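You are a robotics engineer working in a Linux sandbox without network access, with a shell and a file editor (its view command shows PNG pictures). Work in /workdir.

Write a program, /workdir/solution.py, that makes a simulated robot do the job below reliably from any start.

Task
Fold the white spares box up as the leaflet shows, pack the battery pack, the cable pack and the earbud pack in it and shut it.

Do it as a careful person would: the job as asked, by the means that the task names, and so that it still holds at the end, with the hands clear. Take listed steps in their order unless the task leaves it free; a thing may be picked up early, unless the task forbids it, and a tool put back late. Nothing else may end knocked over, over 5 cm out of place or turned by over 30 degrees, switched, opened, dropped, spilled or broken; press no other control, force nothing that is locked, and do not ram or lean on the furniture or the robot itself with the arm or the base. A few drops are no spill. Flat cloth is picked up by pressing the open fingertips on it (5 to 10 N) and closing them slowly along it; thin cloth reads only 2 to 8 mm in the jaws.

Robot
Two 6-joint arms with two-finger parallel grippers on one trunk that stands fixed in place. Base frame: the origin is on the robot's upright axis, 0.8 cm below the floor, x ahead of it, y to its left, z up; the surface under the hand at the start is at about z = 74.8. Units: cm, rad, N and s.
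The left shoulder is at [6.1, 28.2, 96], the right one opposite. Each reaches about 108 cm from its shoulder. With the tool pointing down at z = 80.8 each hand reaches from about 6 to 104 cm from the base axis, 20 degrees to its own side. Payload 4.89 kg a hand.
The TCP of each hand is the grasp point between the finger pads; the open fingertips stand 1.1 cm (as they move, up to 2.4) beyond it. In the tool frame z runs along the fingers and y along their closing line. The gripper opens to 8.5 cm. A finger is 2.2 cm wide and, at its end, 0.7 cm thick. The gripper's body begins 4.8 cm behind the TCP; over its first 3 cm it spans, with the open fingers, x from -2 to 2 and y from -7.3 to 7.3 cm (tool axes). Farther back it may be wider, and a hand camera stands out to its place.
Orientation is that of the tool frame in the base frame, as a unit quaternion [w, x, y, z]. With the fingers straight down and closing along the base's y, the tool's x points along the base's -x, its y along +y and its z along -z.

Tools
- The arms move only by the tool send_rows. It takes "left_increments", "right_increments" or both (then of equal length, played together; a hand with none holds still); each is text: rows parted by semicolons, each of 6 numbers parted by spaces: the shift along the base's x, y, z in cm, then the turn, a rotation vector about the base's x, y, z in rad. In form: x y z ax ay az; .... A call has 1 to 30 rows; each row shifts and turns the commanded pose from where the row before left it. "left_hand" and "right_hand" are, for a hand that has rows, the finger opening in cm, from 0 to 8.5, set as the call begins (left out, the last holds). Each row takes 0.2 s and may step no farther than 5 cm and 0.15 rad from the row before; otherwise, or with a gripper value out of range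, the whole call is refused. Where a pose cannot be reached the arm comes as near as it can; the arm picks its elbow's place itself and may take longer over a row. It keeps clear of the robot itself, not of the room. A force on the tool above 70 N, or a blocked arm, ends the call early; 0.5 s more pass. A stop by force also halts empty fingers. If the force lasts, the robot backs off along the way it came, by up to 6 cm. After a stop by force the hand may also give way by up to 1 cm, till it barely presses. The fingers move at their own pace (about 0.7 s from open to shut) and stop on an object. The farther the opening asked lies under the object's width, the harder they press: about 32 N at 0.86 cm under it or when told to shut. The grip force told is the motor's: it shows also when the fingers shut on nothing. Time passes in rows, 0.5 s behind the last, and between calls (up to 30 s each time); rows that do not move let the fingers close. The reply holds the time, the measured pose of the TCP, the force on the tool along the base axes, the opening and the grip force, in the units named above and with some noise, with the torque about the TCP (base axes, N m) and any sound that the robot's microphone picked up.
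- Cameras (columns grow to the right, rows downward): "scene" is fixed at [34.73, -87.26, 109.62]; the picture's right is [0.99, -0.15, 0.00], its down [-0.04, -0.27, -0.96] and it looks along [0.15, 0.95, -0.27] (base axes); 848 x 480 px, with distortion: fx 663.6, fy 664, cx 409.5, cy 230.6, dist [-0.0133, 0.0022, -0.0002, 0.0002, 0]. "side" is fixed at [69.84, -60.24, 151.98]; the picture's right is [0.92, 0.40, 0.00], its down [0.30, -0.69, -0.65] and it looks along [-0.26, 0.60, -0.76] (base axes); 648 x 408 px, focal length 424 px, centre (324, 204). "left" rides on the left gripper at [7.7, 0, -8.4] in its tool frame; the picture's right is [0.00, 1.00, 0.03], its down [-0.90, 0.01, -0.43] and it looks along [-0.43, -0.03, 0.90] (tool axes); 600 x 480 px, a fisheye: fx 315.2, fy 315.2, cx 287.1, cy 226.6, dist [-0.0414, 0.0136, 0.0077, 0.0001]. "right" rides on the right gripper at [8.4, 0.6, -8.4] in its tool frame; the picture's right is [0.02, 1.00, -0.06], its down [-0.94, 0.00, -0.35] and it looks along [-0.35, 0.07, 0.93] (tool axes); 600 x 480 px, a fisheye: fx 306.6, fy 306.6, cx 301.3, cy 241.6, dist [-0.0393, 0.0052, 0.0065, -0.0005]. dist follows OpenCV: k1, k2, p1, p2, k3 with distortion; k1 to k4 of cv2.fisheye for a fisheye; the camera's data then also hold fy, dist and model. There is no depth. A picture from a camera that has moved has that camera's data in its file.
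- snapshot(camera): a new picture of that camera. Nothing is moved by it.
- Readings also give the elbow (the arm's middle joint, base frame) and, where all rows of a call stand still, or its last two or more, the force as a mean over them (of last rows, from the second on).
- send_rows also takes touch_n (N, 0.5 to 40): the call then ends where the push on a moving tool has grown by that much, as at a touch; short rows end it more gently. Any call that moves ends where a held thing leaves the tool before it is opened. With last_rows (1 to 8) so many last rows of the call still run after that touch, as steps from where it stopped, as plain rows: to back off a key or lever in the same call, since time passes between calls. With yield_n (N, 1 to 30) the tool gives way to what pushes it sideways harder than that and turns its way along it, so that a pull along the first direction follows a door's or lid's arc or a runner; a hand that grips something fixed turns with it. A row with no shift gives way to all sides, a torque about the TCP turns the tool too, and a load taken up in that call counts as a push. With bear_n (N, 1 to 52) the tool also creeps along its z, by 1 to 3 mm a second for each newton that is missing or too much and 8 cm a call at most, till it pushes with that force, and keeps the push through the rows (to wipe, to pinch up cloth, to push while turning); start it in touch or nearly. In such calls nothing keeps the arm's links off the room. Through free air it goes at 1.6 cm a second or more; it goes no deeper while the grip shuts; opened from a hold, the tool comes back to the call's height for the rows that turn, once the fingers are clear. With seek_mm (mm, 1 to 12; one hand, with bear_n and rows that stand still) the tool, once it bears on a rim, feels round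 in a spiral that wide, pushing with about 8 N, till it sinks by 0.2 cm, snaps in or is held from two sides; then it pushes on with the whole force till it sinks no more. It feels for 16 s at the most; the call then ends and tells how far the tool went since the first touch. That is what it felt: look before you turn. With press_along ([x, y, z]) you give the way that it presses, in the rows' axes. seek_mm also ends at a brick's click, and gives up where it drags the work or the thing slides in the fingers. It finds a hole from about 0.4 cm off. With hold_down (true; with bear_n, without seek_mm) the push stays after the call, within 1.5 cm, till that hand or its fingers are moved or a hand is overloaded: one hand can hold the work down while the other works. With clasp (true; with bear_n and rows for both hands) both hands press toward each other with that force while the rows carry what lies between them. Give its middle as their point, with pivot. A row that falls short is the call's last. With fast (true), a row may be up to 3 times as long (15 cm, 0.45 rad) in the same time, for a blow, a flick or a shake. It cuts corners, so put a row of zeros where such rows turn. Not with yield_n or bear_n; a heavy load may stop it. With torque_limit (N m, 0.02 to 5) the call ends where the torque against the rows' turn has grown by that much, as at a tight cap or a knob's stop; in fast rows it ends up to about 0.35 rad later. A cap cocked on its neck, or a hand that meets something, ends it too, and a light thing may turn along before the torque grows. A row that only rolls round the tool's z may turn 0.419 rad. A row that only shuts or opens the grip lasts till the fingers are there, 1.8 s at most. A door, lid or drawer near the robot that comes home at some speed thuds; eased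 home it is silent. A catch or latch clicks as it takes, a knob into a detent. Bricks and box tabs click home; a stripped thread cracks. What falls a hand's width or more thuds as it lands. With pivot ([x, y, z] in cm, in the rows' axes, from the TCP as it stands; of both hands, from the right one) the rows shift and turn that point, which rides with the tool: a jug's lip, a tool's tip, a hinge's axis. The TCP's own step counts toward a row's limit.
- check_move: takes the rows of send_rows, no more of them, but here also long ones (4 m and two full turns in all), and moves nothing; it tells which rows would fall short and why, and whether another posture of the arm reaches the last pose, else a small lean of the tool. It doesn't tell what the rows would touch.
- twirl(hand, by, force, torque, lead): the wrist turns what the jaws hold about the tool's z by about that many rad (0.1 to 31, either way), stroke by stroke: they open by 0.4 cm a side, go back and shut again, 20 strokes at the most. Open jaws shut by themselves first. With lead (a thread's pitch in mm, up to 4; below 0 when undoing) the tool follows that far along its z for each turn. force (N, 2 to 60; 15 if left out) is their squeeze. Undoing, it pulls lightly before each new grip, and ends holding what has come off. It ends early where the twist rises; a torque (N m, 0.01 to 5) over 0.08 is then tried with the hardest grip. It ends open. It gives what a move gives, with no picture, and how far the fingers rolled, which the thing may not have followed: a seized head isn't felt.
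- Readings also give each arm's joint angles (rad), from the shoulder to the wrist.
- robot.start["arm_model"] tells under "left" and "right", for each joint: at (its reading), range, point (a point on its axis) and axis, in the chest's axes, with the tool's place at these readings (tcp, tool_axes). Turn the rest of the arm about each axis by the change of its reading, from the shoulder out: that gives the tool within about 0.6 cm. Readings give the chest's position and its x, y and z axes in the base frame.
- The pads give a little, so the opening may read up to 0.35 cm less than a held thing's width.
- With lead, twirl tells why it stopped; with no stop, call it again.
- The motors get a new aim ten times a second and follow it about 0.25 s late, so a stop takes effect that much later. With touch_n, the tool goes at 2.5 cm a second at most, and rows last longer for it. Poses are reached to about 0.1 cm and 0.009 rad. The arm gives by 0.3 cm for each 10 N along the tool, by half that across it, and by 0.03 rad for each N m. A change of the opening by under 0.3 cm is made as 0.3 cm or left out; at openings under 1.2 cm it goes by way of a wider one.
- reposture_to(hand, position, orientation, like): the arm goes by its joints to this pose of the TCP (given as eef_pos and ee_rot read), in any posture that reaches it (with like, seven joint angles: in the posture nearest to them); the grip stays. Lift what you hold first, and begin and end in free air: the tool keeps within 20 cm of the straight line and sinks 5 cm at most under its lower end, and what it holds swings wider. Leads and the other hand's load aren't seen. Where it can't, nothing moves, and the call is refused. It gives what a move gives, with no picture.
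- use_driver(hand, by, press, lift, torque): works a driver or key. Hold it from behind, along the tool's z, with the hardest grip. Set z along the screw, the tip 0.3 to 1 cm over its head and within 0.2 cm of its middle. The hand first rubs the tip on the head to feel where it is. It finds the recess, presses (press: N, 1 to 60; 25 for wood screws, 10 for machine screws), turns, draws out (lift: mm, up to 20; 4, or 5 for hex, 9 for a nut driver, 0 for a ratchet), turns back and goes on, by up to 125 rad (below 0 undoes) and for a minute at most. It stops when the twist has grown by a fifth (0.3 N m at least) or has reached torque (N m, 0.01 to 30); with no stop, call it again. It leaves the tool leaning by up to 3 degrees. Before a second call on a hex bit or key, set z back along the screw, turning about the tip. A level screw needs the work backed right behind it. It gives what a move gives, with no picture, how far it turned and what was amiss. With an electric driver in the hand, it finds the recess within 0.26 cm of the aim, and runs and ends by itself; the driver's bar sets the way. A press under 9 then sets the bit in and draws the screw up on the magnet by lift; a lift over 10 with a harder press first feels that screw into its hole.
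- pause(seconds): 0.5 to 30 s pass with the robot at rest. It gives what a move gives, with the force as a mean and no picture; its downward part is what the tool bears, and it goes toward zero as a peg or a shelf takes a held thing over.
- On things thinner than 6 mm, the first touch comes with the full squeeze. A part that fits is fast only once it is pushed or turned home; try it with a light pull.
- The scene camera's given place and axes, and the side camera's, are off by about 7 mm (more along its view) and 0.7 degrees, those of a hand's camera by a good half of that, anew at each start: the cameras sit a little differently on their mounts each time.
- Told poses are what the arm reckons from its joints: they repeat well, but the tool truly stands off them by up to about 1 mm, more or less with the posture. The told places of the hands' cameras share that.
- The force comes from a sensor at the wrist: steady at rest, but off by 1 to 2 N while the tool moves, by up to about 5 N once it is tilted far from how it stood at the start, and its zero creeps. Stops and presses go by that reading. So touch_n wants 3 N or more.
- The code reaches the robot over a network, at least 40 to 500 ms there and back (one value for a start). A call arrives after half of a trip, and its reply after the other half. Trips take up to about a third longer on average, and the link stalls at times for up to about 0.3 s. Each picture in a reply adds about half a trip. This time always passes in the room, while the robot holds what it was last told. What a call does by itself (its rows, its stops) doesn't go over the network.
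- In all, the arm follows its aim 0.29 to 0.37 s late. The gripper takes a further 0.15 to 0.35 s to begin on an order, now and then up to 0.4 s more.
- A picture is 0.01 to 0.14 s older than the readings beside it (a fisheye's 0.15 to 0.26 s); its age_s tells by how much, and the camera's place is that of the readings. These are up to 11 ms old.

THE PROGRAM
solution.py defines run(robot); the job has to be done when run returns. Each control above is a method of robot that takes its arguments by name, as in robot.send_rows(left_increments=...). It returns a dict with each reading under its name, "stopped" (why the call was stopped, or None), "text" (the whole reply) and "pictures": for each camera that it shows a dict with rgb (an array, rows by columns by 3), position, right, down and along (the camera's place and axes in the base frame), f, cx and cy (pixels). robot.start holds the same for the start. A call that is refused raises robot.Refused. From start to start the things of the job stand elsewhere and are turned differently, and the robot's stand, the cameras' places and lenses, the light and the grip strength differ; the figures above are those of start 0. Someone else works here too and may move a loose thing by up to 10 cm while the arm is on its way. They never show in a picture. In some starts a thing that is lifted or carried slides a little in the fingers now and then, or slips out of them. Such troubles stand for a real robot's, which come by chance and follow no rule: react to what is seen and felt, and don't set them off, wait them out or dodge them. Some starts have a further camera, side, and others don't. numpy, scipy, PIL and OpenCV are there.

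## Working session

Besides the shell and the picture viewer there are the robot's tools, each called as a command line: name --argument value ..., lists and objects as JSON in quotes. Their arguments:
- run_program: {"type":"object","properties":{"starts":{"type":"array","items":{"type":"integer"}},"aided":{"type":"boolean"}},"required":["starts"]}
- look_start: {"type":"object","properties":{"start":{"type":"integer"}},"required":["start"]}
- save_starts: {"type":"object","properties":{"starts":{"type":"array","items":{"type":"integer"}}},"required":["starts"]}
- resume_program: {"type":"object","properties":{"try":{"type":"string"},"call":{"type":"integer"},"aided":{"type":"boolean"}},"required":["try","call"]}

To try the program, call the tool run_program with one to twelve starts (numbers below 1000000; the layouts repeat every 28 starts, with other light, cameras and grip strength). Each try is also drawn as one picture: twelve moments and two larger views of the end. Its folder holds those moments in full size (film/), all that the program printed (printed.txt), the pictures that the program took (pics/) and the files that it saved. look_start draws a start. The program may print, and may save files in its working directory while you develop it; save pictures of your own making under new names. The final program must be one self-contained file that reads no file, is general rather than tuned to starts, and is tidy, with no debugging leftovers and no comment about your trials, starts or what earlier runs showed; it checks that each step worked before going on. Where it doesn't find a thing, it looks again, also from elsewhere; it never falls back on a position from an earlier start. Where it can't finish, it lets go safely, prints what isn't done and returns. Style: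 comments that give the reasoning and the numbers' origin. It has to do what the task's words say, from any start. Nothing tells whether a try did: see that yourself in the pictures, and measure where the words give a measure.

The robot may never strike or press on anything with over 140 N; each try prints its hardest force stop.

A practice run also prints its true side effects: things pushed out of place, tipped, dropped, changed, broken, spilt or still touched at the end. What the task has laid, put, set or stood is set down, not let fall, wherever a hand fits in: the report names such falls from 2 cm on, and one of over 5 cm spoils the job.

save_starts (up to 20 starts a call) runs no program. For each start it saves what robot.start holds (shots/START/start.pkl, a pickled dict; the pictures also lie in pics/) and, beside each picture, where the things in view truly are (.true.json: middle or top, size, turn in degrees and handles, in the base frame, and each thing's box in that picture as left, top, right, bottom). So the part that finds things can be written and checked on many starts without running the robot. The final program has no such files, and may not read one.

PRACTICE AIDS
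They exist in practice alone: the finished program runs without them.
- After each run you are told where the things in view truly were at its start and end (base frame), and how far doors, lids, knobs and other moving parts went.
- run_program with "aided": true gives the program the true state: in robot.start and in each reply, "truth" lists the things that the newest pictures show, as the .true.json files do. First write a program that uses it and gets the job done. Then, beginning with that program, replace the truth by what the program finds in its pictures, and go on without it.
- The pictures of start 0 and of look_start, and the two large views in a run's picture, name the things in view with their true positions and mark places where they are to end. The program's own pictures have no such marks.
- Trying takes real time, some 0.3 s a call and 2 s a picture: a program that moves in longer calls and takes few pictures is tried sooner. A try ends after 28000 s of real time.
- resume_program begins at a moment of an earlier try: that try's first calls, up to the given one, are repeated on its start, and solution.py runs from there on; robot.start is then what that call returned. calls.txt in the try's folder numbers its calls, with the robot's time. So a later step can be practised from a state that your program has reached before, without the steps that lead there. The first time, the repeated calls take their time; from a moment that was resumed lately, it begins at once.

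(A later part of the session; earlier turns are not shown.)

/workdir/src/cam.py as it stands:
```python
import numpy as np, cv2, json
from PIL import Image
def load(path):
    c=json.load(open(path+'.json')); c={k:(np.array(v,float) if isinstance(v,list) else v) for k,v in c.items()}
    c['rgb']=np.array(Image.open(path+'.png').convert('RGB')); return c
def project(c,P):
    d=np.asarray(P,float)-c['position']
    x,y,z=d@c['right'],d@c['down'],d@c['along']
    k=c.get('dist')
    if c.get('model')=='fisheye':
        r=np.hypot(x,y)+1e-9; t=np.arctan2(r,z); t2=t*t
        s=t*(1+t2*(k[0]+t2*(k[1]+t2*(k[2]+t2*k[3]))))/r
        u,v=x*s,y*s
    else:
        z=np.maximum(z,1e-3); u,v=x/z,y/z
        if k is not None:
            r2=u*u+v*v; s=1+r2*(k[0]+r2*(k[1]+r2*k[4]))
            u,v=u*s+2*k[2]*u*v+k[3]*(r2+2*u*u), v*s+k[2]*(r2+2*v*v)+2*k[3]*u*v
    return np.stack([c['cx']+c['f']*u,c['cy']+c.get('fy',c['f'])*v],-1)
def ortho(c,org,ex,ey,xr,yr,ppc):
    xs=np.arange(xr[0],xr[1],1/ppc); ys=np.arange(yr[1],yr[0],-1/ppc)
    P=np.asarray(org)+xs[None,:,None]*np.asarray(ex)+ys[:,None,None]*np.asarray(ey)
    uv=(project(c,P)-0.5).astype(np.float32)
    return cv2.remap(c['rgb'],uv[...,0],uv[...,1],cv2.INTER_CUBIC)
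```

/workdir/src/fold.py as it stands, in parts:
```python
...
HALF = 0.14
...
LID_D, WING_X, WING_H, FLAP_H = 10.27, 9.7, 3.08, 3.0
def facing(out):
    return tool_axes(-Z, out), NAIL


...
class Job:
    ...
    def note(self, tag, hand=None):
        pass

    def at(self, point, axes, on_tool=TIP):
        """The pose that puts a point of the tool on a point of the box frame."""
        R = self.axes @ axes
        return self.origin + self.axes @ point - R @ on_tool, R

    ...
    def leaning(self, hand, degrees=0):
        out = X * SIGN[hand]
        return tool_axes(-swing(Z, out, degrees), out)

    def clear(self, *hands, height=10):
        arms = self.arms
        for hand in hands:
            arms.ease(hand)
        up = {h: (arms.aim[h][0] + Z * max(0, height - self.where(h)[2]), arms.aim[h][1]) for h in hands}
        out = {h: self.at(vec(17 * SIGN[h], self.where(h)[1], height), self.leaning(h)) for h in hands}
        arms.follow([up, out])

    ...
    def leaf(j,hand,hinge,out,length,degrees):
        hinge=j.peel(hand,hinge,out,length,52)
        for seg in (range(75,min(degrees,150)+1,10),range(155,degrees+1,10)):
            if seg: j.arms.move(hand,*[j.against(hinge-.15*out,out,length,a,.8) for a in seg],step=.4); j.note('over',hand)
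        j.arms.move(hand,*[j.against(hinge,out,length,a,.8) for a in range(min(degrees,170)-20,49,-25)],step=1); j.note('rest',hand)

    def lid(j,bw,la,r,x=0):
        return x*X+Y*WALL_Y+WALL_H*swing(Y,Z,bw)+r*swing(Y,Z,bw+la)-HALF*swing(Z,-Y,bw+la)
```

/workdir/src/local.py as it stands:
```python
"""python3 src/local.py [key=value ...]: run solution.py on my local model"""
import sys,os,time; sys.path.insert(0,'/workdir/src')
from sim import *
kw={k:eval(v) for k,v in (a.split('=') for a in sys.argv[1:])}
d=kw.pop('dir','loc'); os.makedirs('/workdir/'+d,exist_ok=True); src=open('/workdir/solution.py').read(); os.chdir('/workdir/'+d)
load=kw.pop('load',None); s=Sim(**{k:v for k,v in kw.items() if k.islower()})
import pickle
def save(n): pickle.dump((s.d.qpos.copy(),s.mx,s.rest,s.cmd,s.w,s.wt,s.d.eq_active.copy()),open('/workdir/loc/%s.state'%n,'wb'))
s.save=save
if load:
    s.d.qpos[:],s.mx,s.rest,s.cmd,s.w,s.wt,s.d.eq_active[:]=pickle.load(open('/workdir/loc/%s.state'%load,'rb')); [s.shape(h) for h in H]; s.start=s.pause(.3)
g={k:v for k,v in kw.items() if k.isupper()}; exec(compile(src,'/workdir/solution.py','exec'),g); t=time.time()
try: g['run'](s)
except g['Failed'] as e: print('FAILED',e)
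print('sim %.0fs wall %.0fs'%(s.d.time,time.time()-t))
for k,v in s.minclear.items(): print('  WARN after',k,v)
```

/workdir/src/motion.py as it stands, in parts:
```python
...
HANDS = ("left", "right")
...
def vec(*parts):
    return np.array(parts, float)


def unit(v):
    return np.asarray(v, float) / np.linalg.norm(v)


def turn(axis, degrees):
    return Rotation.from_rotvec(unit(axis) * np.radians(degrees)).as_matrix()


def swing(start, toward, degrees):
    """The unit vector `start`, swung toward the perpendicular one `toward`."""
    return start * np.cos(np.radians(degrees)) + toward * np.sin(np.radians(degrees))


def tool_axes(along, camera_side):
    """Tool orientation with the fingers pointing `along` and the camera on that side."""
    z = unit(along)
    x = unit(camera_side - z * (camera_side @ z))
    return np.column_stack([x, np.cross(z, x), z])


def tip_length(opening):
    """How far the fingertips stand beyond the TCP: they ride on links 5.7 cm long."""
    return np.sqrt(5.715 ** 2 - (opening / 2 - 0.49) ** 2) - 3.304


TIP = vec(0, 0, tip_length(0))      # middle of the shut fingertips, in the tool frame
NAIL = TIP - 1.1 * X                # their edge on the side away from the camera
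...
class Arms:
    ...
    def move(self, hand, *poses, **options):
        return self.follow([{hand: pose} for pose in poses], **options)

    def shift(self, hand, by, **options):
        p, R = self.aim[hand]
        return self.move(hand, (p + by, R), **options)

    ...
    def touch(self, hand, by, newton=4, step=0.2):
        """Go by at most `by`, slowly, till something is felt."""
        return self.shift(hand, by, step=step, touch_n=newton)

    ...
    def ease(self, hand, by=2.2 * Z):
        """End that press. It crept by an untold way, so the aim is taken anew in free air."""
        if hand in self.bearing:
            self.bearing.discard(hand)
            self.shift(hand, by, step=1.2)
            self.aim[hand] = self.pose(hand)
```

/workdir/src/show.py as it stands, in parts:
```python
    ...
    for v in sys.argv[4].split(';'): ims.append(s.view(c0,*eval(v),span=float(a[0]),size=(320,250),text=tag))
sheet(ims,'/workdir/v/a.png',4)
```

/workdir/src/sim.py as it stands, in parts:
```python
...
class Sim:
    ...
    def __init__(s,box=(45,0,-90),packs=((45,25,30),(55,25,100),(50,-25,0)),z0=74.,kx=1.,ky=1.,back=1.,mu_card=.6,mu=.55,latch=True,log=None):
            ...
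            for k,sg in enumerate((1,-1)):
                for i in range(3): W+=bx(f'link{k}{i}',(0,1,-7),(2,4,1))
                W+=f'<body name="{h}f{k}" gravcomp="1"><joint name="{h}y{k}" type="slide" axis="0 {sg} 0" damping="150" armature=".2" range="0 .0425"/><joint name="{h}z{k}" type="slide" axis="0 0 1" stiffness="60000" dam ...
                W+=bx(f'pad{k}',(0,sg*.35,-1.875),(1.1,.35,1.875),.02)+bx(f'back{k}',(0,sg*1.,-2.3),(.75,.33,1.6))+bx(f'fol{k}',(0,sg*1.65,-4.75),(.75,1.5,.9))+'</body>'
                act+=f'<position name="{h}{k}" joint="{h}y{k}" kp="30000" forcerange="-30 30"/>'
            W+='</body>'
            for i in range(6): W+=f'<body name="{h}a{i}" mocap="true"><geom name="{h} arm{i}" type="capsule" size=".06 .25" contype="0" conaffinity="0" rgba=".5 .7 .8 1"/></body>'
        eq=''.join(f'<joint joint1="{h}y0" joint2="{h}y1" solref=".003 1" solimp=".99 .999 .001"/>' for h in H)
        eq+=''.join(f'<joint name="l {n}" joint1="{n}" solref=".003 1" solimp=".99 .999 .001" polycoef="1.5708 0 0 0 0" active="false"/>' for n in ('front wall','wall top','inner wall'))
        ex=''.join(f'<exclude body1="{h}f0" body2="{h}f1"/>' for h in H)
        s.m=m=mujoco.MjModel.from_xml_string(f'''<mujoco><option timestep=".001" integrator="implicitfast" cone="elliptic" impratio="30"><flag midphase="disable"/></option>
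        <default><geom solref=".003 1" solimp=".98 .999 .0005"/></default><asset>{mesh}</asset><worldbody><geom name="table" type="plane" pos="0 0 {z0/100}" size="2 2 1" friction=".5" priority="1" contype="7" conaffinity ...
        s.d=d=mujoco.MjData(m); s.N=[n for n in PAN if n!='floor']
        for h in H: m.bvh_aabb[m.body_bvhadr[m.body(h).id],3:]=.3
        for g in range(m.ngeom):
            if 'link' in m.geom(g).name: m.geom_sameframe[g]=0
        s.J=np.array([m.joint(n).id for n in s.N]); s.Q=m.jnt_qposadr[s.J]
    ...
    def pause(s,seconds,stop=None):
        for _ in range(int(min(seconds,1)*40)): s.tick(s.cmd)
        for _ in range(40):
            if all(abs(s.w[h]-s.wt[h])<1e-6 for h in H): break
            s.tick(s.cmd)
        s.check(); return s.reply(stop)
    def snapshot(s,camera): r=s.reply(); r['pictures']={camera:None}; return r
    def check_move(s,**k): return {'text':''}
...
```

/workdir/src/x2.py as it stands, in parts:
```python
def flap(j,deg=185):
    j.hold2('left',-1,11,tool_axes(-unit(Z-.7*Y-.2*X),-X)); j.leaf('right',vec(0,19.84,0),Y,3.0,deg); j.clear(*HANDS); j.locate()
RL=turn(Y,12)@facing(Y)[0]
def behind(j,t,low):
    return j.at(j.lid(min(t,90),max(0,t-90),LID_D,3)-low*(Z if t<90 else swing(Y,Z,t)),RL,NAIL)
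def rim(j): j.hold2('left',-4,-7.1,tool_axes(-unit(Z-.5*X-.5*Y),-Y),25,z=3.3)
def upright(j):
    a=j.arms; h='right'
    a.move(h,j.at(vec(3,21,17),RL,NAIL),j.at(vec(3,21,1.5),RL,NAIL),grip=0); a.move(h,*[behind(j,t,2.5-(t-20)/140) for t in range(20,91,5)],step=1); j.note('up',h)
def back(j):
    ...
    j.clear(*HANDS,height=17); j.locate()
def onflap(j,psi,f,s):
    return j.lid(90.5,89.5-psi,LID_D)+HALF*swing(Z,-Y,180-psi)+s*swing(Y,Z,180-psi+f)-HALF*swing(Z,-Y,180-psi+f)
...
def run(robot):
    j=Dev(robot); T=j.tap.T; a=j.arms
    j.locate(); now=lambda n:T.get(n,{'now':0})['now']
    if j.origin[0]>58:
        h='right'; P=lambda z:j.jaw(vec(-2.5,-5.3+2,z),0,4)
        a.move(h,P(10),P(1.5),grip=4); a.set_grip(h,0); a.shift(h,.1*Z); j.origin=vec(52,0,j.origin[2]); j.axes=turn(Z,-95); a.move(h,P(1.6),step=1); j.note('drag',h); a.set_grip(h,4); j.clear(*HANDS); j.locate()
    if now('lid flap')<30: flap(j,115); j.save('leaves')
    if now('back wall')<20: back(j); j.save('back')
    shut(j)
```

```bash
cd /workdir && python3 - <<'E'
s=open('src/x2.py').read()
a=s.index('def onflap'); b=s.index('def run')
s=s[:a]+'''def onflap(j,psi,f,s,back):
    return j.lid(90,90-psi,LID_D,3)+HALF*swing(Z,-Y,180-psi)+s*swing(Y,Z,180-psi+f)-HALF*swing(Z,-Y,180-psi+f)+back*Y
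def shut(j):
    a=j.arms; h='right'; low=NAIL+.7*Y; heel=TIP+1.1*X+.7*Y
    rim(j); upright(j)
    for seg in ((10,20,30),(40,48)):
        a.move(h,*[j.at(j.lid(91,t,8.3,3),RL,low) for t in seg],step=.5); j.note('lid',h)
    R=turn(X,22)@RL
    a.move(h,j.at(j.lid(91,47,10.3,3),turn(X,15)@RL,low),j.at(onflap(j,42,60,0,0),turn(X,15)@RL,heel),step=.4); j.note('top',h)
    a.move(h,j.at(onflap(j,42,60,1.9,0),R,heel),step=.4); j.note('on',h)
    for psi,f,b in ((40,72,.25),(35,83,.7),(28,93,.7),(20,101,.6),(11,97,.5)):
        a.move(h,j.at(onflap(j,psi,f,1.9,b),R,heel),step=.25); j.note('tuck',h)
    a.shift(h,j.axes@vec(0,-1.3,.1),step=.2); j.note('let',h)
    a.move(h,j.at(vec(3,-6,9),R,heel),j.at(vec(3,-1,9),R,heel)); j.note('wait',h)
    a.touch(h,-6*Z,14,.3); j.note('press',h)
    a.shift(h,3*Z,step=.5); j.note('off',h); j.clear(*HANDS,height=17); j.note('end'); j.tap.pause(seconds=20); j.tap.snapshot(camera='scene'); j.note('later')
'''+s[b:]
s=s.replace("-4,-7.1,tool_axes(-unit(Z-.5*X-.5*Y),-Y),25,z=3.3","-5,-6.9,tool_axes(-unit(Z-.55*X-.22*Y),-Y),30,z=3.6").replace("RL=turn(Y,12)@facing(Y)[0]","RL=turn(X,-15)@turn(Y,20)@facing(Y)[0]")
s=s.replace("vec(3,21,1.5)","vec(3,20.5,2)").replace("range(min(degrees,170)-20,49,-25)","range(min(degrees,170)-20,39,-20)")
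open('src/x2.py','w').write(s)
s=open('src/fold.py').read()
s=s.replace("range(min(degrees,170)-20,49,-25)","np.linspace(degrees-25,degrees/2-20,4)")
open('src/fold.py','w').write(s)
E
./mk x2;  python3 src/local.py "load='wings'" | awk '!s[$5$6$7]++'; tail -n +11 loc/log.txt
```

```text
sim 120s wall 22s
  WARN after ('30 hold', 'touch lid flap') (0, 'right link00')
25 rest r(17.0,12.0,16.1) F(0.0,0.0,0.0) w3.00 O(1,3,34) bw=23 l=0 rbe=80 rlw=92 lbe=80 box=0.0,0.1,0.0/-89/0 
30 hold l(-4.5,-5.8,4.3) F(0.9,1.1,28.4) box=0.1,0.1,0.0/-89/0 
32 up r(3.0,6.9,11.9) F(0.8,1.6,0.1) O(1,-5,28) bw=83 l=7 rbe=89 lbe=89 box=0.1,0.1,0.3/-89/3 
33 up r(3.0,4.1,11.5) F(1.3,2.8,1.6) O(1,-5,28) bw=91 l=17 rbe=90 lbe=90 box=0.1,0.2,0.3/-89/3 
34 rest r(3.0,18.4,5.7) F(0.0,0.0,0.0) O(0,1,28) bw=41 l=2 rbe=84 lbe=84 box=0.1,0.2,0.0/-89/0 
39 hold l(-4.5,-5.8,4.3) F(1.0,1.0,28.6) box=0.0,0.0,0.0/-90/0 
41 up r(3.0,6.9,11.9) F(-0.5,1.3,0.3) O(1,-2,28) bw=84 l=9 rbe=89 lbe=89 box=0.0,0.0,0.1/-90/1 
42 lid r(2.4,2.6,11.1) F(0.3,2.8,2.0) O(1,-4,28) bw=91 l=28 rbe=90 lbe=90 box=0.0,0.1,0.1/-90/2 
43 lid r(2.3,0.6,9.5) F(0.0,3.2,1.8) O(1,-4,28) l=47 box=0.0,0.1,0.1/-90/1 
44 top r(2.5,-2.8,11.3) F(3.6,10.3,5.3) O(4,-14,27) lf=51 box=1.0,-0.7,0.4/-98/4 
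45 on r(2.4,-5.0,10.5) F(0.2,0.1,2.5) O(7,1,27) l=51 lf=55 box=1.4,-0.9,0.0/-102/0 
46 tuck r(2.4,-4.8,9.8) F(1.2,-0.0,3.6) O(7,2,26) bw=82 l=64 lf=49 rbe=89 lbe=89 box=1.5,-0.9,0.0/-102/0 
47 tuck r(2.3,-4.6,8.7) F(-0.1,-1.4,2.5) l=70 lf=57 box=1.7,0.1,0.0/-101/0 
48 tuck r(2.3,-4.8,7.2) F(-0.3,-1.2,2.0) bw=83 l=75 lf=62 box=1.9,0.9,0.0/-100/0 
49 tuck r(2.3,-5.0,5.7) F(-0.0,-0.6,1.6) bw=84 l=78 lf=66 box=2.1,1.5,0.0/-100/0 
50 tuck r(2.3,-5.3,4.1) F(0.0,0.2,0.8) bw=61 l=59 lf=64 rbe=87 lbe=87 box=2.2,1.7,0.0/-100/0 
51 let r(2.3,-6.6,4.2) F(-0.1,0.2,0.7) bw=63 l=57 lf=61 
52 wait r(2.3,-2.1,9.1) F(0.0,0.0,0.0) bw=42 l=37 lf=54 rbe=84 lbe=84 box=2.1,1.6,0.0/-100/0 
53 press r(2.3,-2.1,3.1) F(0.0,0.0,0.0)  
54 off r(2.3,-2.1,6.1) F(0.0,0.0,0.0)  
56 end  
58 later  
```

```bash
cd /workdir && python3 - <<'E'
s=open('src/x2.py').read()
a=s.index('    for seg in ((10,20,30),(40,48))'); b=s.index('    for psi,f,b in')
s=s[:a]+'''    R=turn(X,22)@RL
    a.move(h,*[j.at(j.lid(91,t,r,3),turn(X,k)@RL,low) for t,r,k in ((10,8.5,10),(20,9,18),(28,9.7,22))],step=.5); j.note('lid',h)
    a.move(h,j.at(j.lid(91,32,10.5,3),R,low),step=.3); j.note('top',h)
    a.move(h,j.at(onflap(j,50,62,1.9,0),R,heel),step=.4); j.note('on',h)
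'''+s[b:]
s=s.replace("((40,72,.25),","((43,72,.25),")
open('src/x2.py','w').write(s)
E
./mk x2;  python3 src/local.py "load='back'" | awk '!s[$5$6$7]++'; cat loc/log.txt
```

```text
sim 46s wall 6s
  WARN after ('3 hold', 'touch lid flap') (0, 'right link00')
3 hold l(-4.5,-5.8,4.3) F(1.0,1.0,28.6) fw=90 wt=90 iw=90 bw=41 l=2 lf=54 rs=89 rfe=89 rbe=84 rlw=92 ls=89 lfe=89 lbe=84 llw=92 box=0.0,0.0,0.0/-90/0 
5 up r(3.0,6.9,11.9) F(-0.5,1.3,0.3) O(1,-2,28) bw=84 l=9 rbe=89 lbe=89 box=0.0,0.0,0.1/-90/1 
6 lid r(2.3,2.2,12.9) F(0.1,3.3,0.2) O(1,-12,27) bw=91 l=23 rbe=90 lbe=90 box=0.0,0.0,0.5/-90/6 
7 top r(2.3,1.1,13.2) F(0.1,3.2,0.5) O(0,-12,28) l=27 box=0.0,0.0,0.6/-90/6 
8 on r(2.3,-3.9,11.7) F(0.1,0.8,2.0) O(5,-1,28) l=42 lf=55 box=1.2,-0.9,0.1/-100/1 
9 tuck r(2.4,-4.4,10.4) F(0.5,1.6,4.7) O(6,2,27) bw=86 l=57 lf=47 rbe=89 lbe=89 box=1.3,-0.8,0.0/-100/1 
10 tuck r(2.3,-4.6,8.7) F(-0.4,-1.2,2.5) bw=82 l=71 lf=56 box=1.7,0.0,0.0/-101/0 
11 tuck r(2.3,-4.8,7.2) F(-0.3,-1.1,2.0) bw=84 l=75 lf=62 box=1.9,0.9,0.0/-100/0 
12 tuck r(2.3,-5.0,5.7) F(-0.2,-1.0,1.6) l=78 lf=66 box=2.0,1.5,0.0/-100/0 
13 tuck r(2.3,-5.3,4.1) F(-0.1,0.0,1.0) bw=61 l=59 lf=64 rbe=87 lbe=87 box=2.1,1.8,0.0/-100/0 
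14 let r(2.3,-6.6,4.2) F(-0.1,0.2,0.7) bw=62 l=57 lf=61 
15 wait r(2.3,-2.1,9.1) F(0.0,0.0,0.0) bw=42 l=38 lf=54 rbe=84 lbe=84 box=2.1,1.7,0.0/-100/0 
16 press r(2.3,-2.1,3.1) F(0.0,0.0,0.0) box=2.1,1.6,0.0/-100/0 
17 off r(2.3,-2.1,6.1) F(0.0,0.0,0.0)  
19 end  
21 later  
```

```bash
cd /workdir && python3 - <<'E'
s=open('src/x2.py').read()
s=s.replace("((10,8.5,10),(20,9,18),(28,9.7,22))","((10,8.7,10),(18,9.7,20),(24,10.9,22))").replace("j.lid(91,32,10.5,3)","j.lid(91,38,11.2,3)").replace("Z-.55*X-.22*Y","Z-.55*X-.15*Y")
open('src/x2.py','w').write(s)
s=open('src/sim.py').read()
s=s.replace('''polycoef="1.5708 0 0 0 0" active="false"/>' for n in ('front wall','wall top','inner wall'))''','''polycoef="{a} 0 0 0 0" active="false"/>' for n,a in (('front wall',1.5708),('wall top',1.396),('inner wall',1.745)))''')
open('src/sim.py','w').write(s)
E
./mk x2;  python3 src/local.py "load='back'" | awk '!s[$5$6$7]++'; cat loc/log.txt
```

```text
sim 47s wall 6s
  WARN after ('3 hold', 'touch lid flap') (0, 'right link00')
3 hold l(-4.3,-5.6,4.3) F(3.6,5.2,28.6) fw=90 wt=80 iw=100 bw=40 l=2 lf=54 rs=88 rfe=89 rbe=84 rlw=92 ls=88 lfe=89 lbe=84 llw=92 box=0.0,0.0,0.0/-90/0 
5 up r(3.0,6.9,11.9) F(-0.7,1.3,-0.2) O(3,1,28) bw=84 l=9 rbe=89 lbe=89 box=0.0,0.1,0.0/-90/0 
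6 lid r(2.3,2.2,14.2) F(0.0,2.7,-0.1) O(1,-5,29) bw=91 l=21 lf=55 rbe=90 lbe=90 box=0.0,0.1,0.3/-90/3 
7 top r(2.3,-0.2,13.1) F(-0.4,3.4,-0.2) O(1,-8,29) l=34 lf=56 box=0.0,0.1,0.4/-90/4 
8 on r(2.4,-4.0,11.7) F(0.4,0.3,2.3) O(7,5,28) l=39 lf=64 box=0.8,-0.4,0.0/-96/0 
9 tuck r(2.4,-4.5,10.3) F(1.1,-1.3,3.3) O(6,6,25) bw=90 l=47 lf=72 box=1.3,0.1,0.0/-97/0 
10 tuck r(2.3,-4.6,8.7) F(-0.1,-1.4,2.7) O(5,4,23) bw=80 l=65 lf=75 rbe=88 lbe=88 box=1.3,0.4,0.0/-96/0 
11 tuck r(2.3,-4.8,7.2) F(-0.0,-1.1,1.9) bw=82 l=70 lf=72 rbe=89 lbe=89 box=1.3,1.2,0.0/-95/0 
12 tuck r(2.3,-5.0,5.7) F(-0.3,-1.0,1.6) bw=84 l=76 lf=70 box=1.4,1.6,0.0/-95/0 
13 tuck r(2.3,-5.3,4.1) F(-0.1,-0.1,1.4) bw=59 l=58 lf=67 rbe=86 lbe=86 box=1.4,1.6,0.0/-96/0 
14 let r(2.3,-6.6,4.2) F(-0.0,0.2,0.7) bw=63 l=56 lf=61 rbe=87 lbe=87 
15 wait r(2.3,-2.1,9.1) F(0.0,0.0,0.0) bw=42 l=36 lf=54 rbe=84 lbe=84 box=1.4,1.5,0.0/-96/0 
16 press r(2.3,-2.1,3.1) F(0.0,0.0,0.0)  
17 off r(2.3,-2.1,6.1) F(0.0,0.0,0.0)  
19 end  
21 later  
```

```bash
cd /workdir && python3 - <<'E'
s=open('src/x2.py').read()
a=s.index('    rim(j); upright(j)\n    R='); b=s.index("    a.move(h,j.at(onflap(j,50")
s=s[:a]+'''    rim(j); R=turn(X,22)@RL
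    P=lambda t,k:j.at(j.lid(min(t,90),max(0,t-90),10.95,3),turn(X,k)@RL,low)
    a.move(h,j.at(vec(3,19,19),RL,low),P(35,0),grip=0)
    for seg in (range(40,71,5),range(75,91,5),range(95,106,5),range(110,116,5)):
        a.move(h,*[P(t,max(0,t-93)) for t in seg],step=.7); j.note('lid',h)
'''+s[b:]
s=s.replace("a.move(h,j.at(onflap(j,50,62,1.9,0),R,heel),step=.4); j.note('on',h)","for psi,s in ((58,.5),(50,1.2),(42,1.9)): a.move(h,j.at(onflap(j,psi,64,s,0),R,heel),step=.4); j.note('on',h)").replace("((43,72,.25),","((39,73,.25),")
open('src/x2.py','w').write(s)
E
./mk x2;  python3 src/local.py "load='back'" | awk '!s[$5$6$7]++'; cat loc/log.txt
```

```text
sim 45s wall 4s
3 hold l(-4.3,-5.6,4.3) F(3.6,5.2,28.6) fw=90 wt=80 iw=100 bw=40 l=2 lf=54 rs=88 rfe=89 rbe=84 rlw=92 ls=88 lfe=89 lbe=84 llw=92 box=0.0,0.0,0.0/-90/0 
5 lid r(2.3,12.0,13.9) F(0.0,0.6,0.1) O(3,3,28) bw=62 l=6 lf=56 rbe=86 lbe=86 box=0.0,0.1,0.0/-90/0 
6 lid r(2.4,6.9,14.8) F(0.2,0.9,0.6) O(3,3,28) bw=79 l=9 lf=59 rbe=88 lbe=88 box=0.1,0.1,0.0/-90/0 
7 lid r(2.4,4.1,14.8) F(0.7,0.8,1.9) O(4,6,28) bw=87 l=11 lf=65 rbe=89 lbe=89 box=0.1,0.2,0.0/-90/0 
8 lid r(2.3,2.2,14.4) F(-0.0,1.1,2.4) O(4,5,28) bw=91 l=16 lf=68 rbe=90 lbe=90 box=0.2,0.2,0.0/-90/0 
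9 on r(2.3,-1.4,12.9) F(0.0,1.0,2.6) O(3,4,27) l=29 lf=67 box=0.2,0.2,0.0/-91/0 
10 on r(2.4,-3.3,11.8) F(0.4,0.2,2.7) O(5,6,27) l=34 lf=74 box=0.3,0.3,0.0/-91/0 
11 on r(2.3,-4.9,10.3) F(0.0,0.0,0.0) O(4,5,27) bw=41 l=14 lf=54 rfe=90 rbe=84 lfe=90 lbe=84 
12 tuck r(2.3,-4.9,9.5) F(0.0,0.0,0.0) O(4,5,27) box=0.3,0.4,0.0/-91/0 
13 tuck r(2.3,-4.6,8.6) F(0.0,0.0,0.0) O(3,4,27) l=13 
14 tuck r(2.3,-4.8,7.2) F(0.0,0.0,0.0) O(4,4,26) l=14 
15 tuck r(2.3,-5.0,5.7) F(0.0,0.0,0.0) O(4,4,26)  
16 tuck r(2.3,-5.3,4.3) F(-0.1,1.4,6.5) O(4,3,26) rfe=89 
17 let r(2.3,-6.6,4.2) F(0.0,0.0,0.0) O(4,4,26)  
18 wait r(2.3,-2.1,9.1) F(0.0,0.0,0.0) O(4,3,26) lfe=89 
19 press r(2.3,-2.1,3.1) F(0.0,0.0,0.0) O(4,3,25) box=0.4,0.5,0.0/-92/0 
20 off r(2.3,-2.1,6.1) F(0.0,0.0,0.0) O(4,3,25)  
22 end  
24 later  
```

```bash
cd /workdir && python3 - <<'E'
s=open('src/x2.py').read()
a=s.index('    rim(j); R=turn(X,22)@RL'); b=s.index("    a.touch(h,-6*Z,14,.3)")
s=s[:a]+'''    rim(j)
    def V(A,lam,w): return j.at(A,turn(X,lam)@j.leaning(h,12),vec(1.1,-w/2,tip_length(w)))
    w=6
    a.move(h,V(vec(3,18.5,19),-15,w),V(j.lid(35,0,LID_D,3)-1.5*Z,-15,w),grip=w)
    a.move(h,*[V(j.lid(t,0,LID_D,3)-2*Z,-15,w) for t in range(40,91,5)],step=1); j.note('up',h)
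    for seg in ((10,20,30),(40,50)):
        a.move(h,*[V(j.lid(91,t,8,3),-17,w) for t in seg],step=.5); j.note('lid',h)
    for psi,f,b in ((40,54,0),(39,68,.15),(35,82,.6),(28,93,.7),(20,101,.6),(11,97,.5)):
        A=j.lid(90,90-psi,7.9,3)+b*Y; B=onflap(j,psi,f,2,b); w=np.linalg.norm(B-A); lam=np.degrees(np.arcsin((A-B)[2]/w))
        a.move(h,V(A,lam,w),step=.25,grip=w); j.note('tuck',h)
    a.shift(h,j.axes@vec(0,-1,.1),step=.2); j.note('let',h)
    a.shift(h,4*Z,step=.5); j.note('free',h)
    a.move(h,j.at(vec(3,-2,9),j.leaning(h,12)),grip=0); j.note('wait',h)
'''+s[b:]
open('src/x2.py','w').write(s)
E
./mk x2;  python3 src/local.py "load='back'" | awk '!s[$5$6$7]++'; cat loc/log.txt
```

```text
sim 41s wall 7s
  WARN after ('6 lid', 'touch lid flap') (0, 'left link10')
3 hold l(-4.3,-5.6,4.3) F(3.6,5.2,28.6) fw=90 wt=80 iw=100 bw=40 l=2 lf=54 rs=88 rfe=89 rbe=84 rlw=92 ls=88 lfe=89 lbe=84 llw=92 box=0.0,0.0,0.0/-90/0 
5 up r(1.9,3.0,13.2) F(-0.6,1.3,0.2) w6.00 O(3,2,28) bw=84 l=9 rbe=89 lbe=89 box=0.0,0.1,0.0/-90/0 
6 lid r(1.9,-1.1,12.0) F(-1.0,2.7,2.2) w6.01 O(3,1,28) bw=91 l=30 rbe=90 lbe=90 
7 lid r(2.0,-3.2,10.3) F(3.1,5.1,4.3) w6.01 O(4,3,27) l=47 lf=48 box=0.4,-0.1,0.0/-94/0 
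8 tuck r(2.0,-2.2,9.9) F(1.2,-0.9,2.7) w4.03 O(7,7,27) bw=90 l=46 lf=72 box=0.8,-0.3,0.0/-98/0 
9 tuck r(2.0,-2.1,9.6) F(1.4,-1.3,3.0) w3.79 O(6,5,24) bw=89 l=50 lf=76 rbe=89 lbe=89 box=1.0,0.0,0.0/-98/0 
10 tuck r(2.0,-1.9,8.8) F(0.9,-1.1,2.5) w3.50 bw=80 l=65 lf=74 rbe=88 lbe=88 box=1.1,0.4,0.0/-98/0 
11 tuck r(1.9,-2.2,7.6) F(-0.1,-1.1,1.9) w3.22 bw=83 l=72 lf=68 rbe=89 lbe=89 box=1.2,1.2,0.0/-97/0 
12 tuck r(1.9,-2.6,6.4) F(-0.3,-1.0,1.6) w3.01 bw=84 l=78 lf=67 box=1.2,1.6,0.0/-97/0 
13 tuck r(1.9,-3.0,5.0) F(-0.1,-1.3,2.0) w3.12 bw=89 l=81 lf=58 box=1.4,2.2,0.0/-97/0 
14 let r(1.9,-4.0,5.1) F(0.8,0.4,1.5) w3.12 bw=90 l=80 lf=54 box=1.4,1.6,0.0/-98/0 
15 free r(1.9,-4.0,9.1) F(0.3,0.2,1.0) w3.12 bw=81 l=68 lf=59 rbe=88 lbe=88 box=1.3,1.4,0.8/-98/9 
16 wait r(3.0,-2.0,9.1) F(-0.1,-1.0,1.7) bw=79 l=65 lf=68 box=1.9,2.6,0.0/-95/0 
17 press r(3.0,-2.0,3.1) F(-0.0,-1.0,1.6) bw=84 l=76 lf=62 rbe=89 lbe=89 box=2.1,5.8,0.0/-93/0 
18 off r(3.0,-2.0,6.0) F(0.0,0.0,0.0) bw=42 l=39 lf=54 rbe=84 lbe=84 box=2.0,5.4,0.0/-93/0 
20 end  
22 later  
```

```bash
cd /workdir && python3 - <<'E'
s=open('src/x2.py').read()
a=s.index('    rim(j)\n    def V'); b=s.index("    a.touch(h,-6*Z,14,.3)")
s=s[:a]+'''    rim(j); l='left'
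    def V(A,lam,w): return j.at(A,turn(X,lam)@j.leaning(h),vec(0,-w/2,tip_length(w)))
    w=6
    a.move(h,V(vec(0,18.5,19),-15,w),V(j.lid(35,0,LID_D)-1.5*Z,-15,w),grip=w)
    a.move(h,*[V(j.lid(t,0,LID_D)-2*Z,-15,w) for t in range(40,91,5)],step=1); j.note('up',h)
    a.move(h,*[V(j.lid(91,t,8),-15-t/3,w) for t in (10,20,30,39)],step=.5); j.note('lid',h)
    def tuck(psi,f,b):
        A=j.lid(90,90-psi,7.9)+b*Y; B=onflap(j,psi,f,2,b)-3*X; w=np.linalg.norm(B-A); lam=np.degrees(np.arcsin((A-B)[2]/w))
        a.move(h,V(A,lam,w),step=.25,grip=w); j.note('tuck',h)
    tuck(51,54,0); tuck(50,68,0)
    a.ease(l); j.note('free',h); RA=tool_axes(-unit(Z-.6*X+.6*Y),-X); e=TIP-.7*Y*np.sign(RA[1,1])
    a.move(l,j.at(vec(-17,-6,8),j.leaning(l,28)),j.at(vec(-17,10,6),RA,e),j.at(vec(0,8.5,2.6),RA,e)); a.move(l,j.at(vec(0,5.75,2.6),RA,e),step=.5); j.note('anvil',h)
    for t in ((43,70,0),(36,76,0),(28,90,.1),(20,103,.25),(11,99,.2)): tuck(*t)
    a.shift(h,j.axes@vec(0,-1,.1),step=.2); j.note('let',h); a.move(l,j.at(vec(0,9,3),RA,e),j.at(vec(-17,10,6),RA,e)); j.note('away',h)
    a.shift(h,4*Z,step=.5); j.note('free',h)
    a.move(h,j.at(vec(0,-2,9),j.leaning(h)),grip=0); j.note('wait',h)
'''+s[b:]
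s=s.replace("Z-.55*X-.15*Y","Z-.55*X-.22*Y")
open('src/x2.py','w').write(s)
E
./mk x2;  python3 src/local.py "load='back'" | awk '!s[$5$6$7]++'; cat loc/log.txt
```

```text
sim 49s wall 8s
3 hold l(-4.4,-5.7,4.3) F(2.1,3.0,28.7) fw=90 wt=80 iw=100 bw=40 l=2 lf=54 rs=88 rfe=89 rbe=84 rlw=92 ls=88 lfe=89 lbe=84 llw=92 box=0.0,0.0,0.0/-90/0 
5 up r(-0.0,2.9,13.0) F(-0.4,1.3,0.4) w6.00 O(2,0,28) bw=84 l=9 rbe=89 lbe=89 
6 lid r(-0.0,-2.0,11.6) F(-0.3,2.5,1.8) w6.00 O(-0,1,25) bw=91 l=39 rbe=90 lbe=90 box=0.0,0.1,0.0/-90/0 
7 tuck r(-0.0,-1.0,11.1) F(-0.1,1.3,2.4) w4.02 O(4,3,28) l=38 box=0.1,0.1,0.0/-90/0 
8 tuck r(-0.0,-1.1,10.7) F(-0.1,0.6,1.9) w3.79 O(3,2,28) l=39 lf=66 
9 free r(0.0,-1.1,10.7) F(0.4,0.8,1.9) w3.79  
11 anvil r(0.0,-1.1,10.8) F(-0.1,-1.0,3.7) w3.79 l=37 lf=74 box=0.0,-0.3,0.0/-90/0 
12 tuck r(-0.0,-1.9,9.9) F(-0.2,-1.2,3.7) w3.75 l=44 lf=77 
13 tuck r(-0.0,-2.5,8.8) F(-0.2,-2.3,3.4) w3.63 bw=90 l=53 lf=81 rbe=89 lbe=89 
14 tuck r(0.0,-2.9,7.5) F(-0.0,-4.8,3.4) w3.31 O(1,6,1) bw=87 l=65 lf=91 
15 tuck r(0.0,-3.0,6.2) F(0.7,-7.6,3.2) w2.97 O(-1,7,-2) bw=84 l=76 lf=105 rlw=91 llw=91 box=0.0,-0.5,0.0/-89/0 
16 tuck r(0.0,-3.3,5.0) F(0.4,-3.7,10.5) w3.06 O(-0,6,-0) bw=85 l=83 rlw=90 llw=90 box=0.0,-0.4,0.0/-89/0 
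17 let r(0.0,-4.0,5.1) F(0.5,5.0,10.2) w3.06 lf=104 box=0.1,-0.8,0.5/-89/5 
18 away r(0.0,-4.0,5.1) F(0.5,4.6,10.2) w3.05  
19 free r(-0.0,-4.2,8.8) F(0.0,0.0,0.0) w3.06 l=80 lf=90 rlw=92 llw=92 box=0.1,-0.8,0.0/-89/0 
20 wait r(-0.0,-2.0,9.0) F(0.0,0.0,0.0) rlw=91 
21 press r(-0.0,-2.0,3.6) F(0.0,0.1,0.3) bw=87 l=97 lf=80 rs=90 rbe=90 rlw=92 ls=90 lbe=90 box=0.0,-1.1,0.0/-90/0 
22 off r(-0.0,-2.0,6.6) F(0.0,0.0,0.0) rbe=89 lbe=89 
23 end  
25 later  
```

```bash
cd /workdir && python3 - <<'E'
s=open('src/x2.py').read()
s=s.replace("(11,99,.2)","(13,99,.2)").replace("vec(0,-1,.1)","vec(0,-1,.3)").replace("a.touch(h,-6*Z,14,.3)","a.move(h,j.at(vec(0,-2,3.9),j.leaning(h)),step=.3)").replace("flap(j,115)","flap(j,105)")
open('src/x2.py','w').write(s)
E
./mk x2
```

```text
(no output)
```

resume_program --try "026_start3" --call 134 --aided true

```text
start 3: the program ran to its end; ended at 549 s after 62 calls; force stops 0; side effects: none; picture: runs/027_start3/film.png
truly, at the start (base frame, cm): white spares box middle [62.2, -1.9, 73.5], turned -107.0 degrees; battery pack middle [49.9, 27.8, 74.2], turned 90.0 degrees; white spares box inside top [62.3, -2.0, 73.6], turned -107.0 degrees; cable pack middle [50.0, 17.7, 74.1], turned -162.0 degrees; earbud pack middle [47.3, -26.2, 74.1], turned -39.0 degrees; white spares box right side middle [58.6, -13.5, 73.5], turned to 0.0 degrees (shut 90.0, open 0.0); white spares box right back ear middle [65.8, -15.7, 73.5], turned to 0.0 degrees (shut 90.0, open 0.0); white spares box right front ear middle [51.2, -11.2, 73.5], turned to 0.0 degrees (shut 90.0, open 0.0); white spares box right lid wing middle [73.2, -17.0, 73.5], turned to 0.0 degrees (shut 90.0, open 0.0); white spares box back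 wall middle [69.5, -4.2, 73.5], turned to -0.0 degrees (shut 90.0, open 0.0); white spares box front wall middle [54.9, 0.3, 73.5], turned to -0.0 degrees (shut 90.0, open 0.0); white spares box lid middle [76.2, -6.3, 73.5], turned to -0.0 degrees (shut 90.0, open 0.0); white spares box wall top middle [52.7, 1.0, 73.5], turned to -0.0 degrees (shut 90.0, open 0.0); white spares box left front ear middle [58.4, 11.9, 73.5], turned to 0.0 degrees (shut 90.0, open 0.0); white spares box inner wall middle [50.6, 1.7, 73.5], turned to 0.0 degrees (shut 90.0, open 0.0); white spares box left side middle [65.8, 9.6, 73.5], turned to 0.0 degrees (shut 90.0, open 0.0)
truly, at the end (base frame, cm): white spares box middle [51.7, -0.1, 73.5], turned -95.0 degrees; battery pack middle [49.9, 27.8, 74.2], turned 90.0 degrees; white spares box inside top [51.9, -0.1, 73.6], turned -95.0 degrees; cable pack middle [50.0, 17.7, 74.1], turned -162.0 degrees; earbud pack middle [47.3, -26.2, 74.1], turned -39.0 degrees; white spares box right lid wing middle [51.4, -9.8, 76.0], turned to 89.4 degrees (shut 90.0, open 0.0); white spares box right side middle [50.9, -10.3, 75.5], turned to 88.9 degrees (shut 90.0, open 0.0); white spares box right front ear middle [45.7, -7.4, 75.5], turned to 89.5 degrees (shut 90.0, open 0.0); white spares box left back ear middle [57.7, 7.4, 75.5], turned to 89.4 degrees (shut 90.0, open 0.0); white spares box right back ear middle [56.4, -8.5, 75.5], turned to 89.4 degrees (shut 90.0, open 0.0); white spares box left lid wing middle [53.0, 9.5, 76.0], turned to 89.9 degrees (shut 90.0, open 0.0); white spares box left side middle [52.5, 10.1, 75.5], turned to 88.9 degrees (shut 90.0, open 0.0); white spares box lid middle [52.4, -0.2, 77.4], turned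 to 92.9 degrees (shut 90.0, open 0.0); white spares box wall top middle [46.4, 0.3, 77.5], turned to 79.1 degrees (shut 90.0, open 0.0); white spares box lid flap middle [47.2, 0.3, 75.9], turned to 86.3 degrees (shut 90.0, open 0.0); white spares box inner wall middle [46.7, 0.3, 75.6], turned to 99.6 degrees (shut 90.0, open 0.0)
truly, parts that move: white spares box right side turns from 90 (shut) to 0 (open) degrees: 0 at the start, 0 to 88.9 on the way, 88.9 at the end; white spares box right back ear turns from 90 (shut) to 0 (open) degrees: 0 at the start, 0 to 90.1 on the way, 89.4 at the end; white spares box right front ear turns from 90 (shut) to 0 (open) degrees: 0 at the start, 0 to 89.5 on the way, 89.5 at the end; white spares box right lid wing turns from 90 (shut) to 0 (open) degrees: 0 at the start, 0 to 91.6 on the way, 89.4 at the end; white spares box back wall turns from 90 (shut) to 0 (open) degrees: -0 at the start, -0 to 90.7 on the way, 86.7 at the end; white spares box front wall turns from 90 (shut) to 0 (open) degrees: -0 at the start, -0 to 90.7 on the way, 89.3 at the end; white spares box lid turns from 90 (shut) to 0 (open) degrees: -0 at the start, -1.2 to 92.9 on the way, 92.9 at the end; white spares box wall top turns from 90 (shut) to 0 (open) degrees: -0 at the start, -0 to 80.7 on the way, 79.1 at the end
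```

```bash
cd /workdir && ./lg 027 zzz
```

```text
3 hold l(0.1,11.5,0.3) F(-1.8,-5.0,37.4) rs=88 rbe=79 wt=79 llw=92 iw=100 fw=89 rlw=92 lbe=79 ls=88 box=0.0,0.0,0.0/-95/0 
8 edge r(-0.2,24.0,-0.1) F(-0.7,0.5,0.0)  
10 peeled r(0.1,22.5,2.4) F(-0.6,8.0,3.0) lf=60 
11 over r(0.0,20.5,2.3) F(-0.5,4.7,1.7) lf=102 
12 rest r(0.0,23.4,0.5) F(-1.0,-0.9,-0.5) lf=51 
16 grip r(9.6,13.7,1.0) F(-0.7,-0.8,-0.1) w0.29 rlw=90 
19 hold l(-0.0,0.5,0.4) F(-1.4,-9.1,38.3)  
20 back r(9.6,12.2,4.9) F(-2.2,-1.5,-8.7) w0.29 rbe=80 bw=29 l=2 lbe=80 
21 back r(9.6,8.8,7.6) F(-0.5,0.3,-8.7) w0.32 rbe=86 bw=61 l=-1 lbe=86 box=0.0,0.1,0.0/-95/0 
22 back r(9.6,12.2,5.1) F(-2.0,-0.8,-0.6) w0.32 rbe=81 bw=31 lbe=81 
25 rest r(16.9,11.9,15.9) F(-1.1,-0.7,-0.3) w3.01 rbe=79 bw=25 lbe=79 
30 hold l(-4.5,-5.7,4.1) F(0.7,-2.0,27.8) fw=90 
32 up r(2.9,6.8,11.7) F(-0.7,0.5,-1.3) rbe=89 lf=52 bw=85 l=9 lbe=89 
33 up r(2.9,4.0,11.3) F(-1.2,1.3,0.5) rbe=90 fw=91 bw=91 l=20 lbe=90 
34 rest r(2.9,18.4,5.5) F(-0.9,-1.2,-0.4) rbe=84 bw=44 l=6 lbe=84 
39 hold l(-4.5,-5.6,4.1) F(1.8,-2.3,29.3) box=0.0,0.0,0.0/-95/0 
41 up r(-0.1,2.8,12.8) F(-1.3,0.6,-0.8) w6.05 rbe=89 bw=83 l=10 lbe=89 
42 lid r(-0.0,-2.1,11.4) F(-0.8,1.0,1.2) w6.08 bw=91 l=40 lbe=90 
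43 tuck r(0.0,-1.1,10.9) F(-1.4,-1.5,0.8) w4.06 rbe=90 lf=54 bw=90 l=39 
44 tuck r(0.0,-1.2,10.6) F(-1.8,-1.3,1.6) w3.58 lf=67 bw=91 l=40 
45 free r(0.0,-1.1,10.5) F(-1.0,-1.3,1.5) w3.65 fw=89 lf=68 bw=90 box=0.0,0.1,0.0/-95/0 
47 anvil r(-0.0,-1.2,10.6) F(-1.3,-2.2,1.9) w3.97 lf=70 bw=91 l=38 box=0.0,-0.2,0.0/-95/0 
48 tuck r(-0.0,-2.0,9.7) F(-0.7,-1.4,1.3) w3.90 lf=74 l=46 box=-0.1,-0.2,0.0/-95/0 
50 tuck r(-0.0,-2.5,8.7) F(-1.8,-3.4,1.3) w3.81 lf=76 bw=90 l=54 box=0.0,-0.2,0.0/-95/0 
51 tuck r(-0.0,-2.8,7.4) F(-0.2,-5.4,1.9) w3.36 lf=93 l=62 box=0.0,-0.2,0.0/-94/0 
52 tuck r(0.0,-2.9,6.2) F(0.3,-6.9,2.0) w3.04 rbe=89 lf=106 bw=88 l=71 lbe=89 
53 tuck r(-0.0,-3.2,5.0) F(0.9,-5.5,1.0) w3.04 lf=105 l=79 
54 let r(0.0,-4.1,5.3) F(0.7,-0.9,-1.1) w2.94 lf=90 bw=85 l=80 box=0.1,-0.6,0.0/-95/0 
55 away r(0.0,-4.2,5.3) F(0.9,-1.7,-0.8) w2.94  
56 free r(0.0,-4.2,9.3) F(0.9,-1.8,-1.1) w2.94  
57 wait r(-0.0,-2.0,9.0) F(-0.7,-1.2,-0.6)  
58 press r(-0.1,-2.0,4.1) F(-1.8,-2.0,3.5) rs=89 llw=90 lf=87 rlw=89 bw=87 l=92 ls=89 box=0.0,-0.5,0.0/-95/0 
59 off r(-0.0,-2.0,7.0) F(-0.7,-0.5,-1.2) lf=86 l=93 
60 end  
62 later rfe=90 
196 548.5 s snapshot
```

View /workdir/runs/027_start3/film.png

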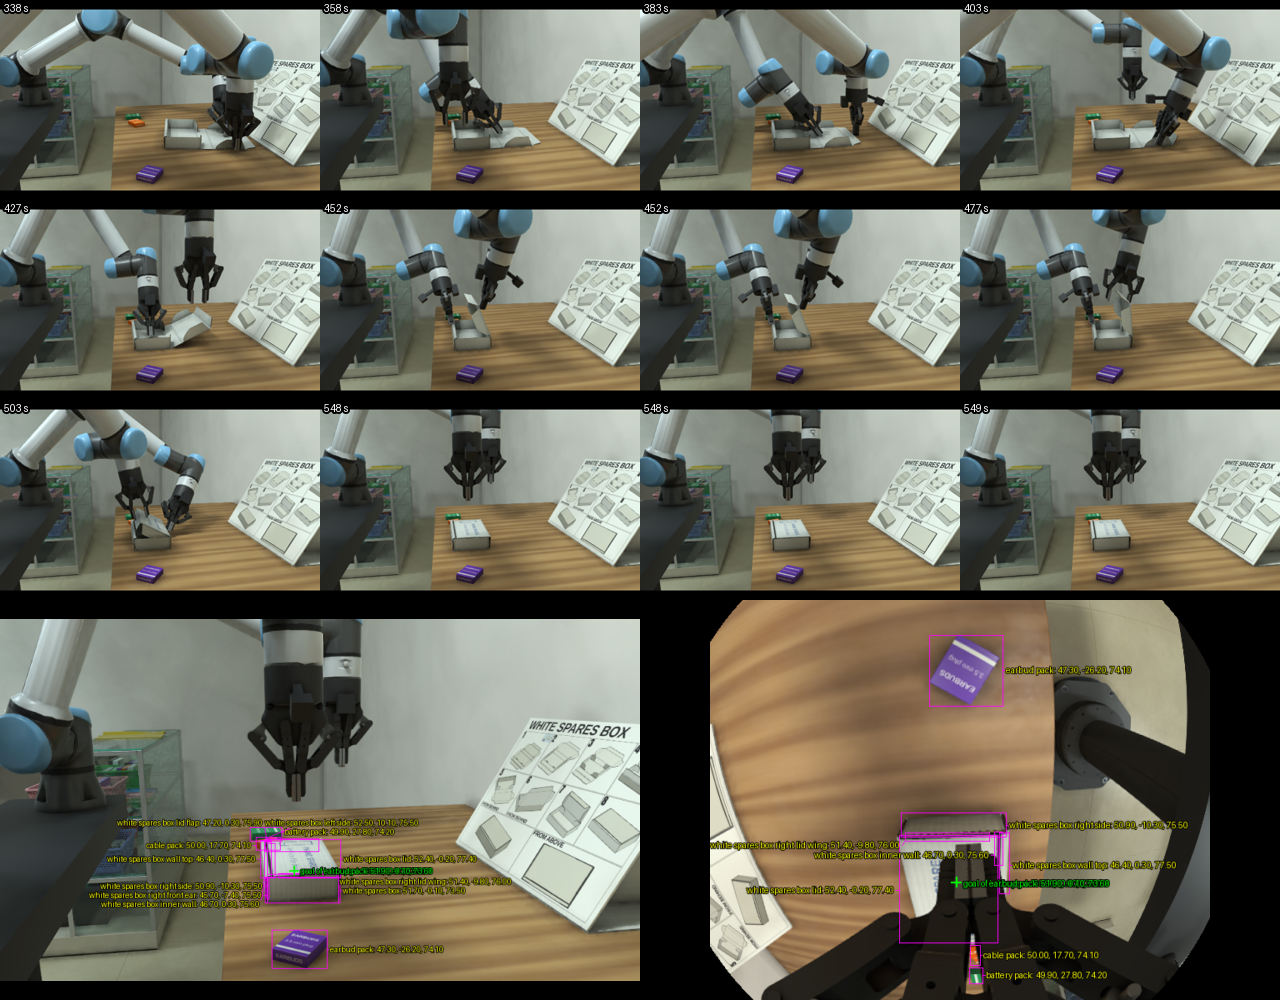

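```bash
cd /workdir && cp src/x2.py src/x2_proven_lid.py
cat > /tmp/lay.py <<'E'
import sys,json,glob,pickle; sys.path.insert(0,'/workdir/src')
from cam import *
ims=[]
for n in range(28):
    T={}
    for f in glob.glob(f'/workdir/shots/{n}/pics/*.true.json'):
        for t in json.load(open(f))['things']: T[t['name']]=t
    b=T['white spares box']; z=b['centre'][2]
    st=pickle.load(open(f'/workdir/shots/{n}/start.pkl','rb'))['pictures']
    k=1.7; im=None
    for name in ('scene','side','left','right'):
        if name not in st: continue
        c={a:(np.array(v,float) if isinstance(v,list) else v) for a,v in st[name].items()}
        o=ortho(c,[0,0,z],[0,-1,0],[1,0,0],(-65,65),(10,115),k)
        if im is None: im=o
        elif name=='side' or 'side' not in st:
            m=o.sum(2)>(0 if name=='side' else 150); im[m]=o[m]
    P=lambda p:(int((65-p[1])*k),int((115-p[0])*k))
    def rect(c,yaw,x0,x1,y0,y1,col):
        a=np.radians(yaw); R=np.array([[np.cos(a),-np.sin(a)],[np.sin(a),np.cos(a)]])
        cv2.polylines(im,[np.array([P(c[:2]+R@q) for q in ((x0,y0),(x1,y0),(x1,y1),(x0,y1))])],1,col,1)
    rect(b['centre'],b['yaw'],-14,14,-14.2,22.8,(255,0,255)); rect(b['centre'],b['yaw'],-10,10,-5.6,5.6,(255,0,255))
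    for nm,t in T.items():
        if 'spares' not in nm: s=t['size']; rect(t['centre'],t['yaw'],-s[0]/2,s[0]/2,-s[1]/2,s[1]/2,(0,255,255))
    cv2.putText(im,'%d y%.0f'%(n,b['yaw']),(2,12),0,.45,(255,255,0),1); im[:,-1]=0; im[-1]=0
    ims.append(im)
    extra=[nm for nm in T if 'spares' not in nm and 'pack' not in nm and nm!='leaflet']
    if extra: print(n,extra)
cv2.imwrite('/workdir/v/a.png',np.vstack([np.hstack(ims[i:i+7]) for i in range(0,28,7)])[...,::-1])
E
python3 /tmp/lay.py
```

```text
(no output)
```

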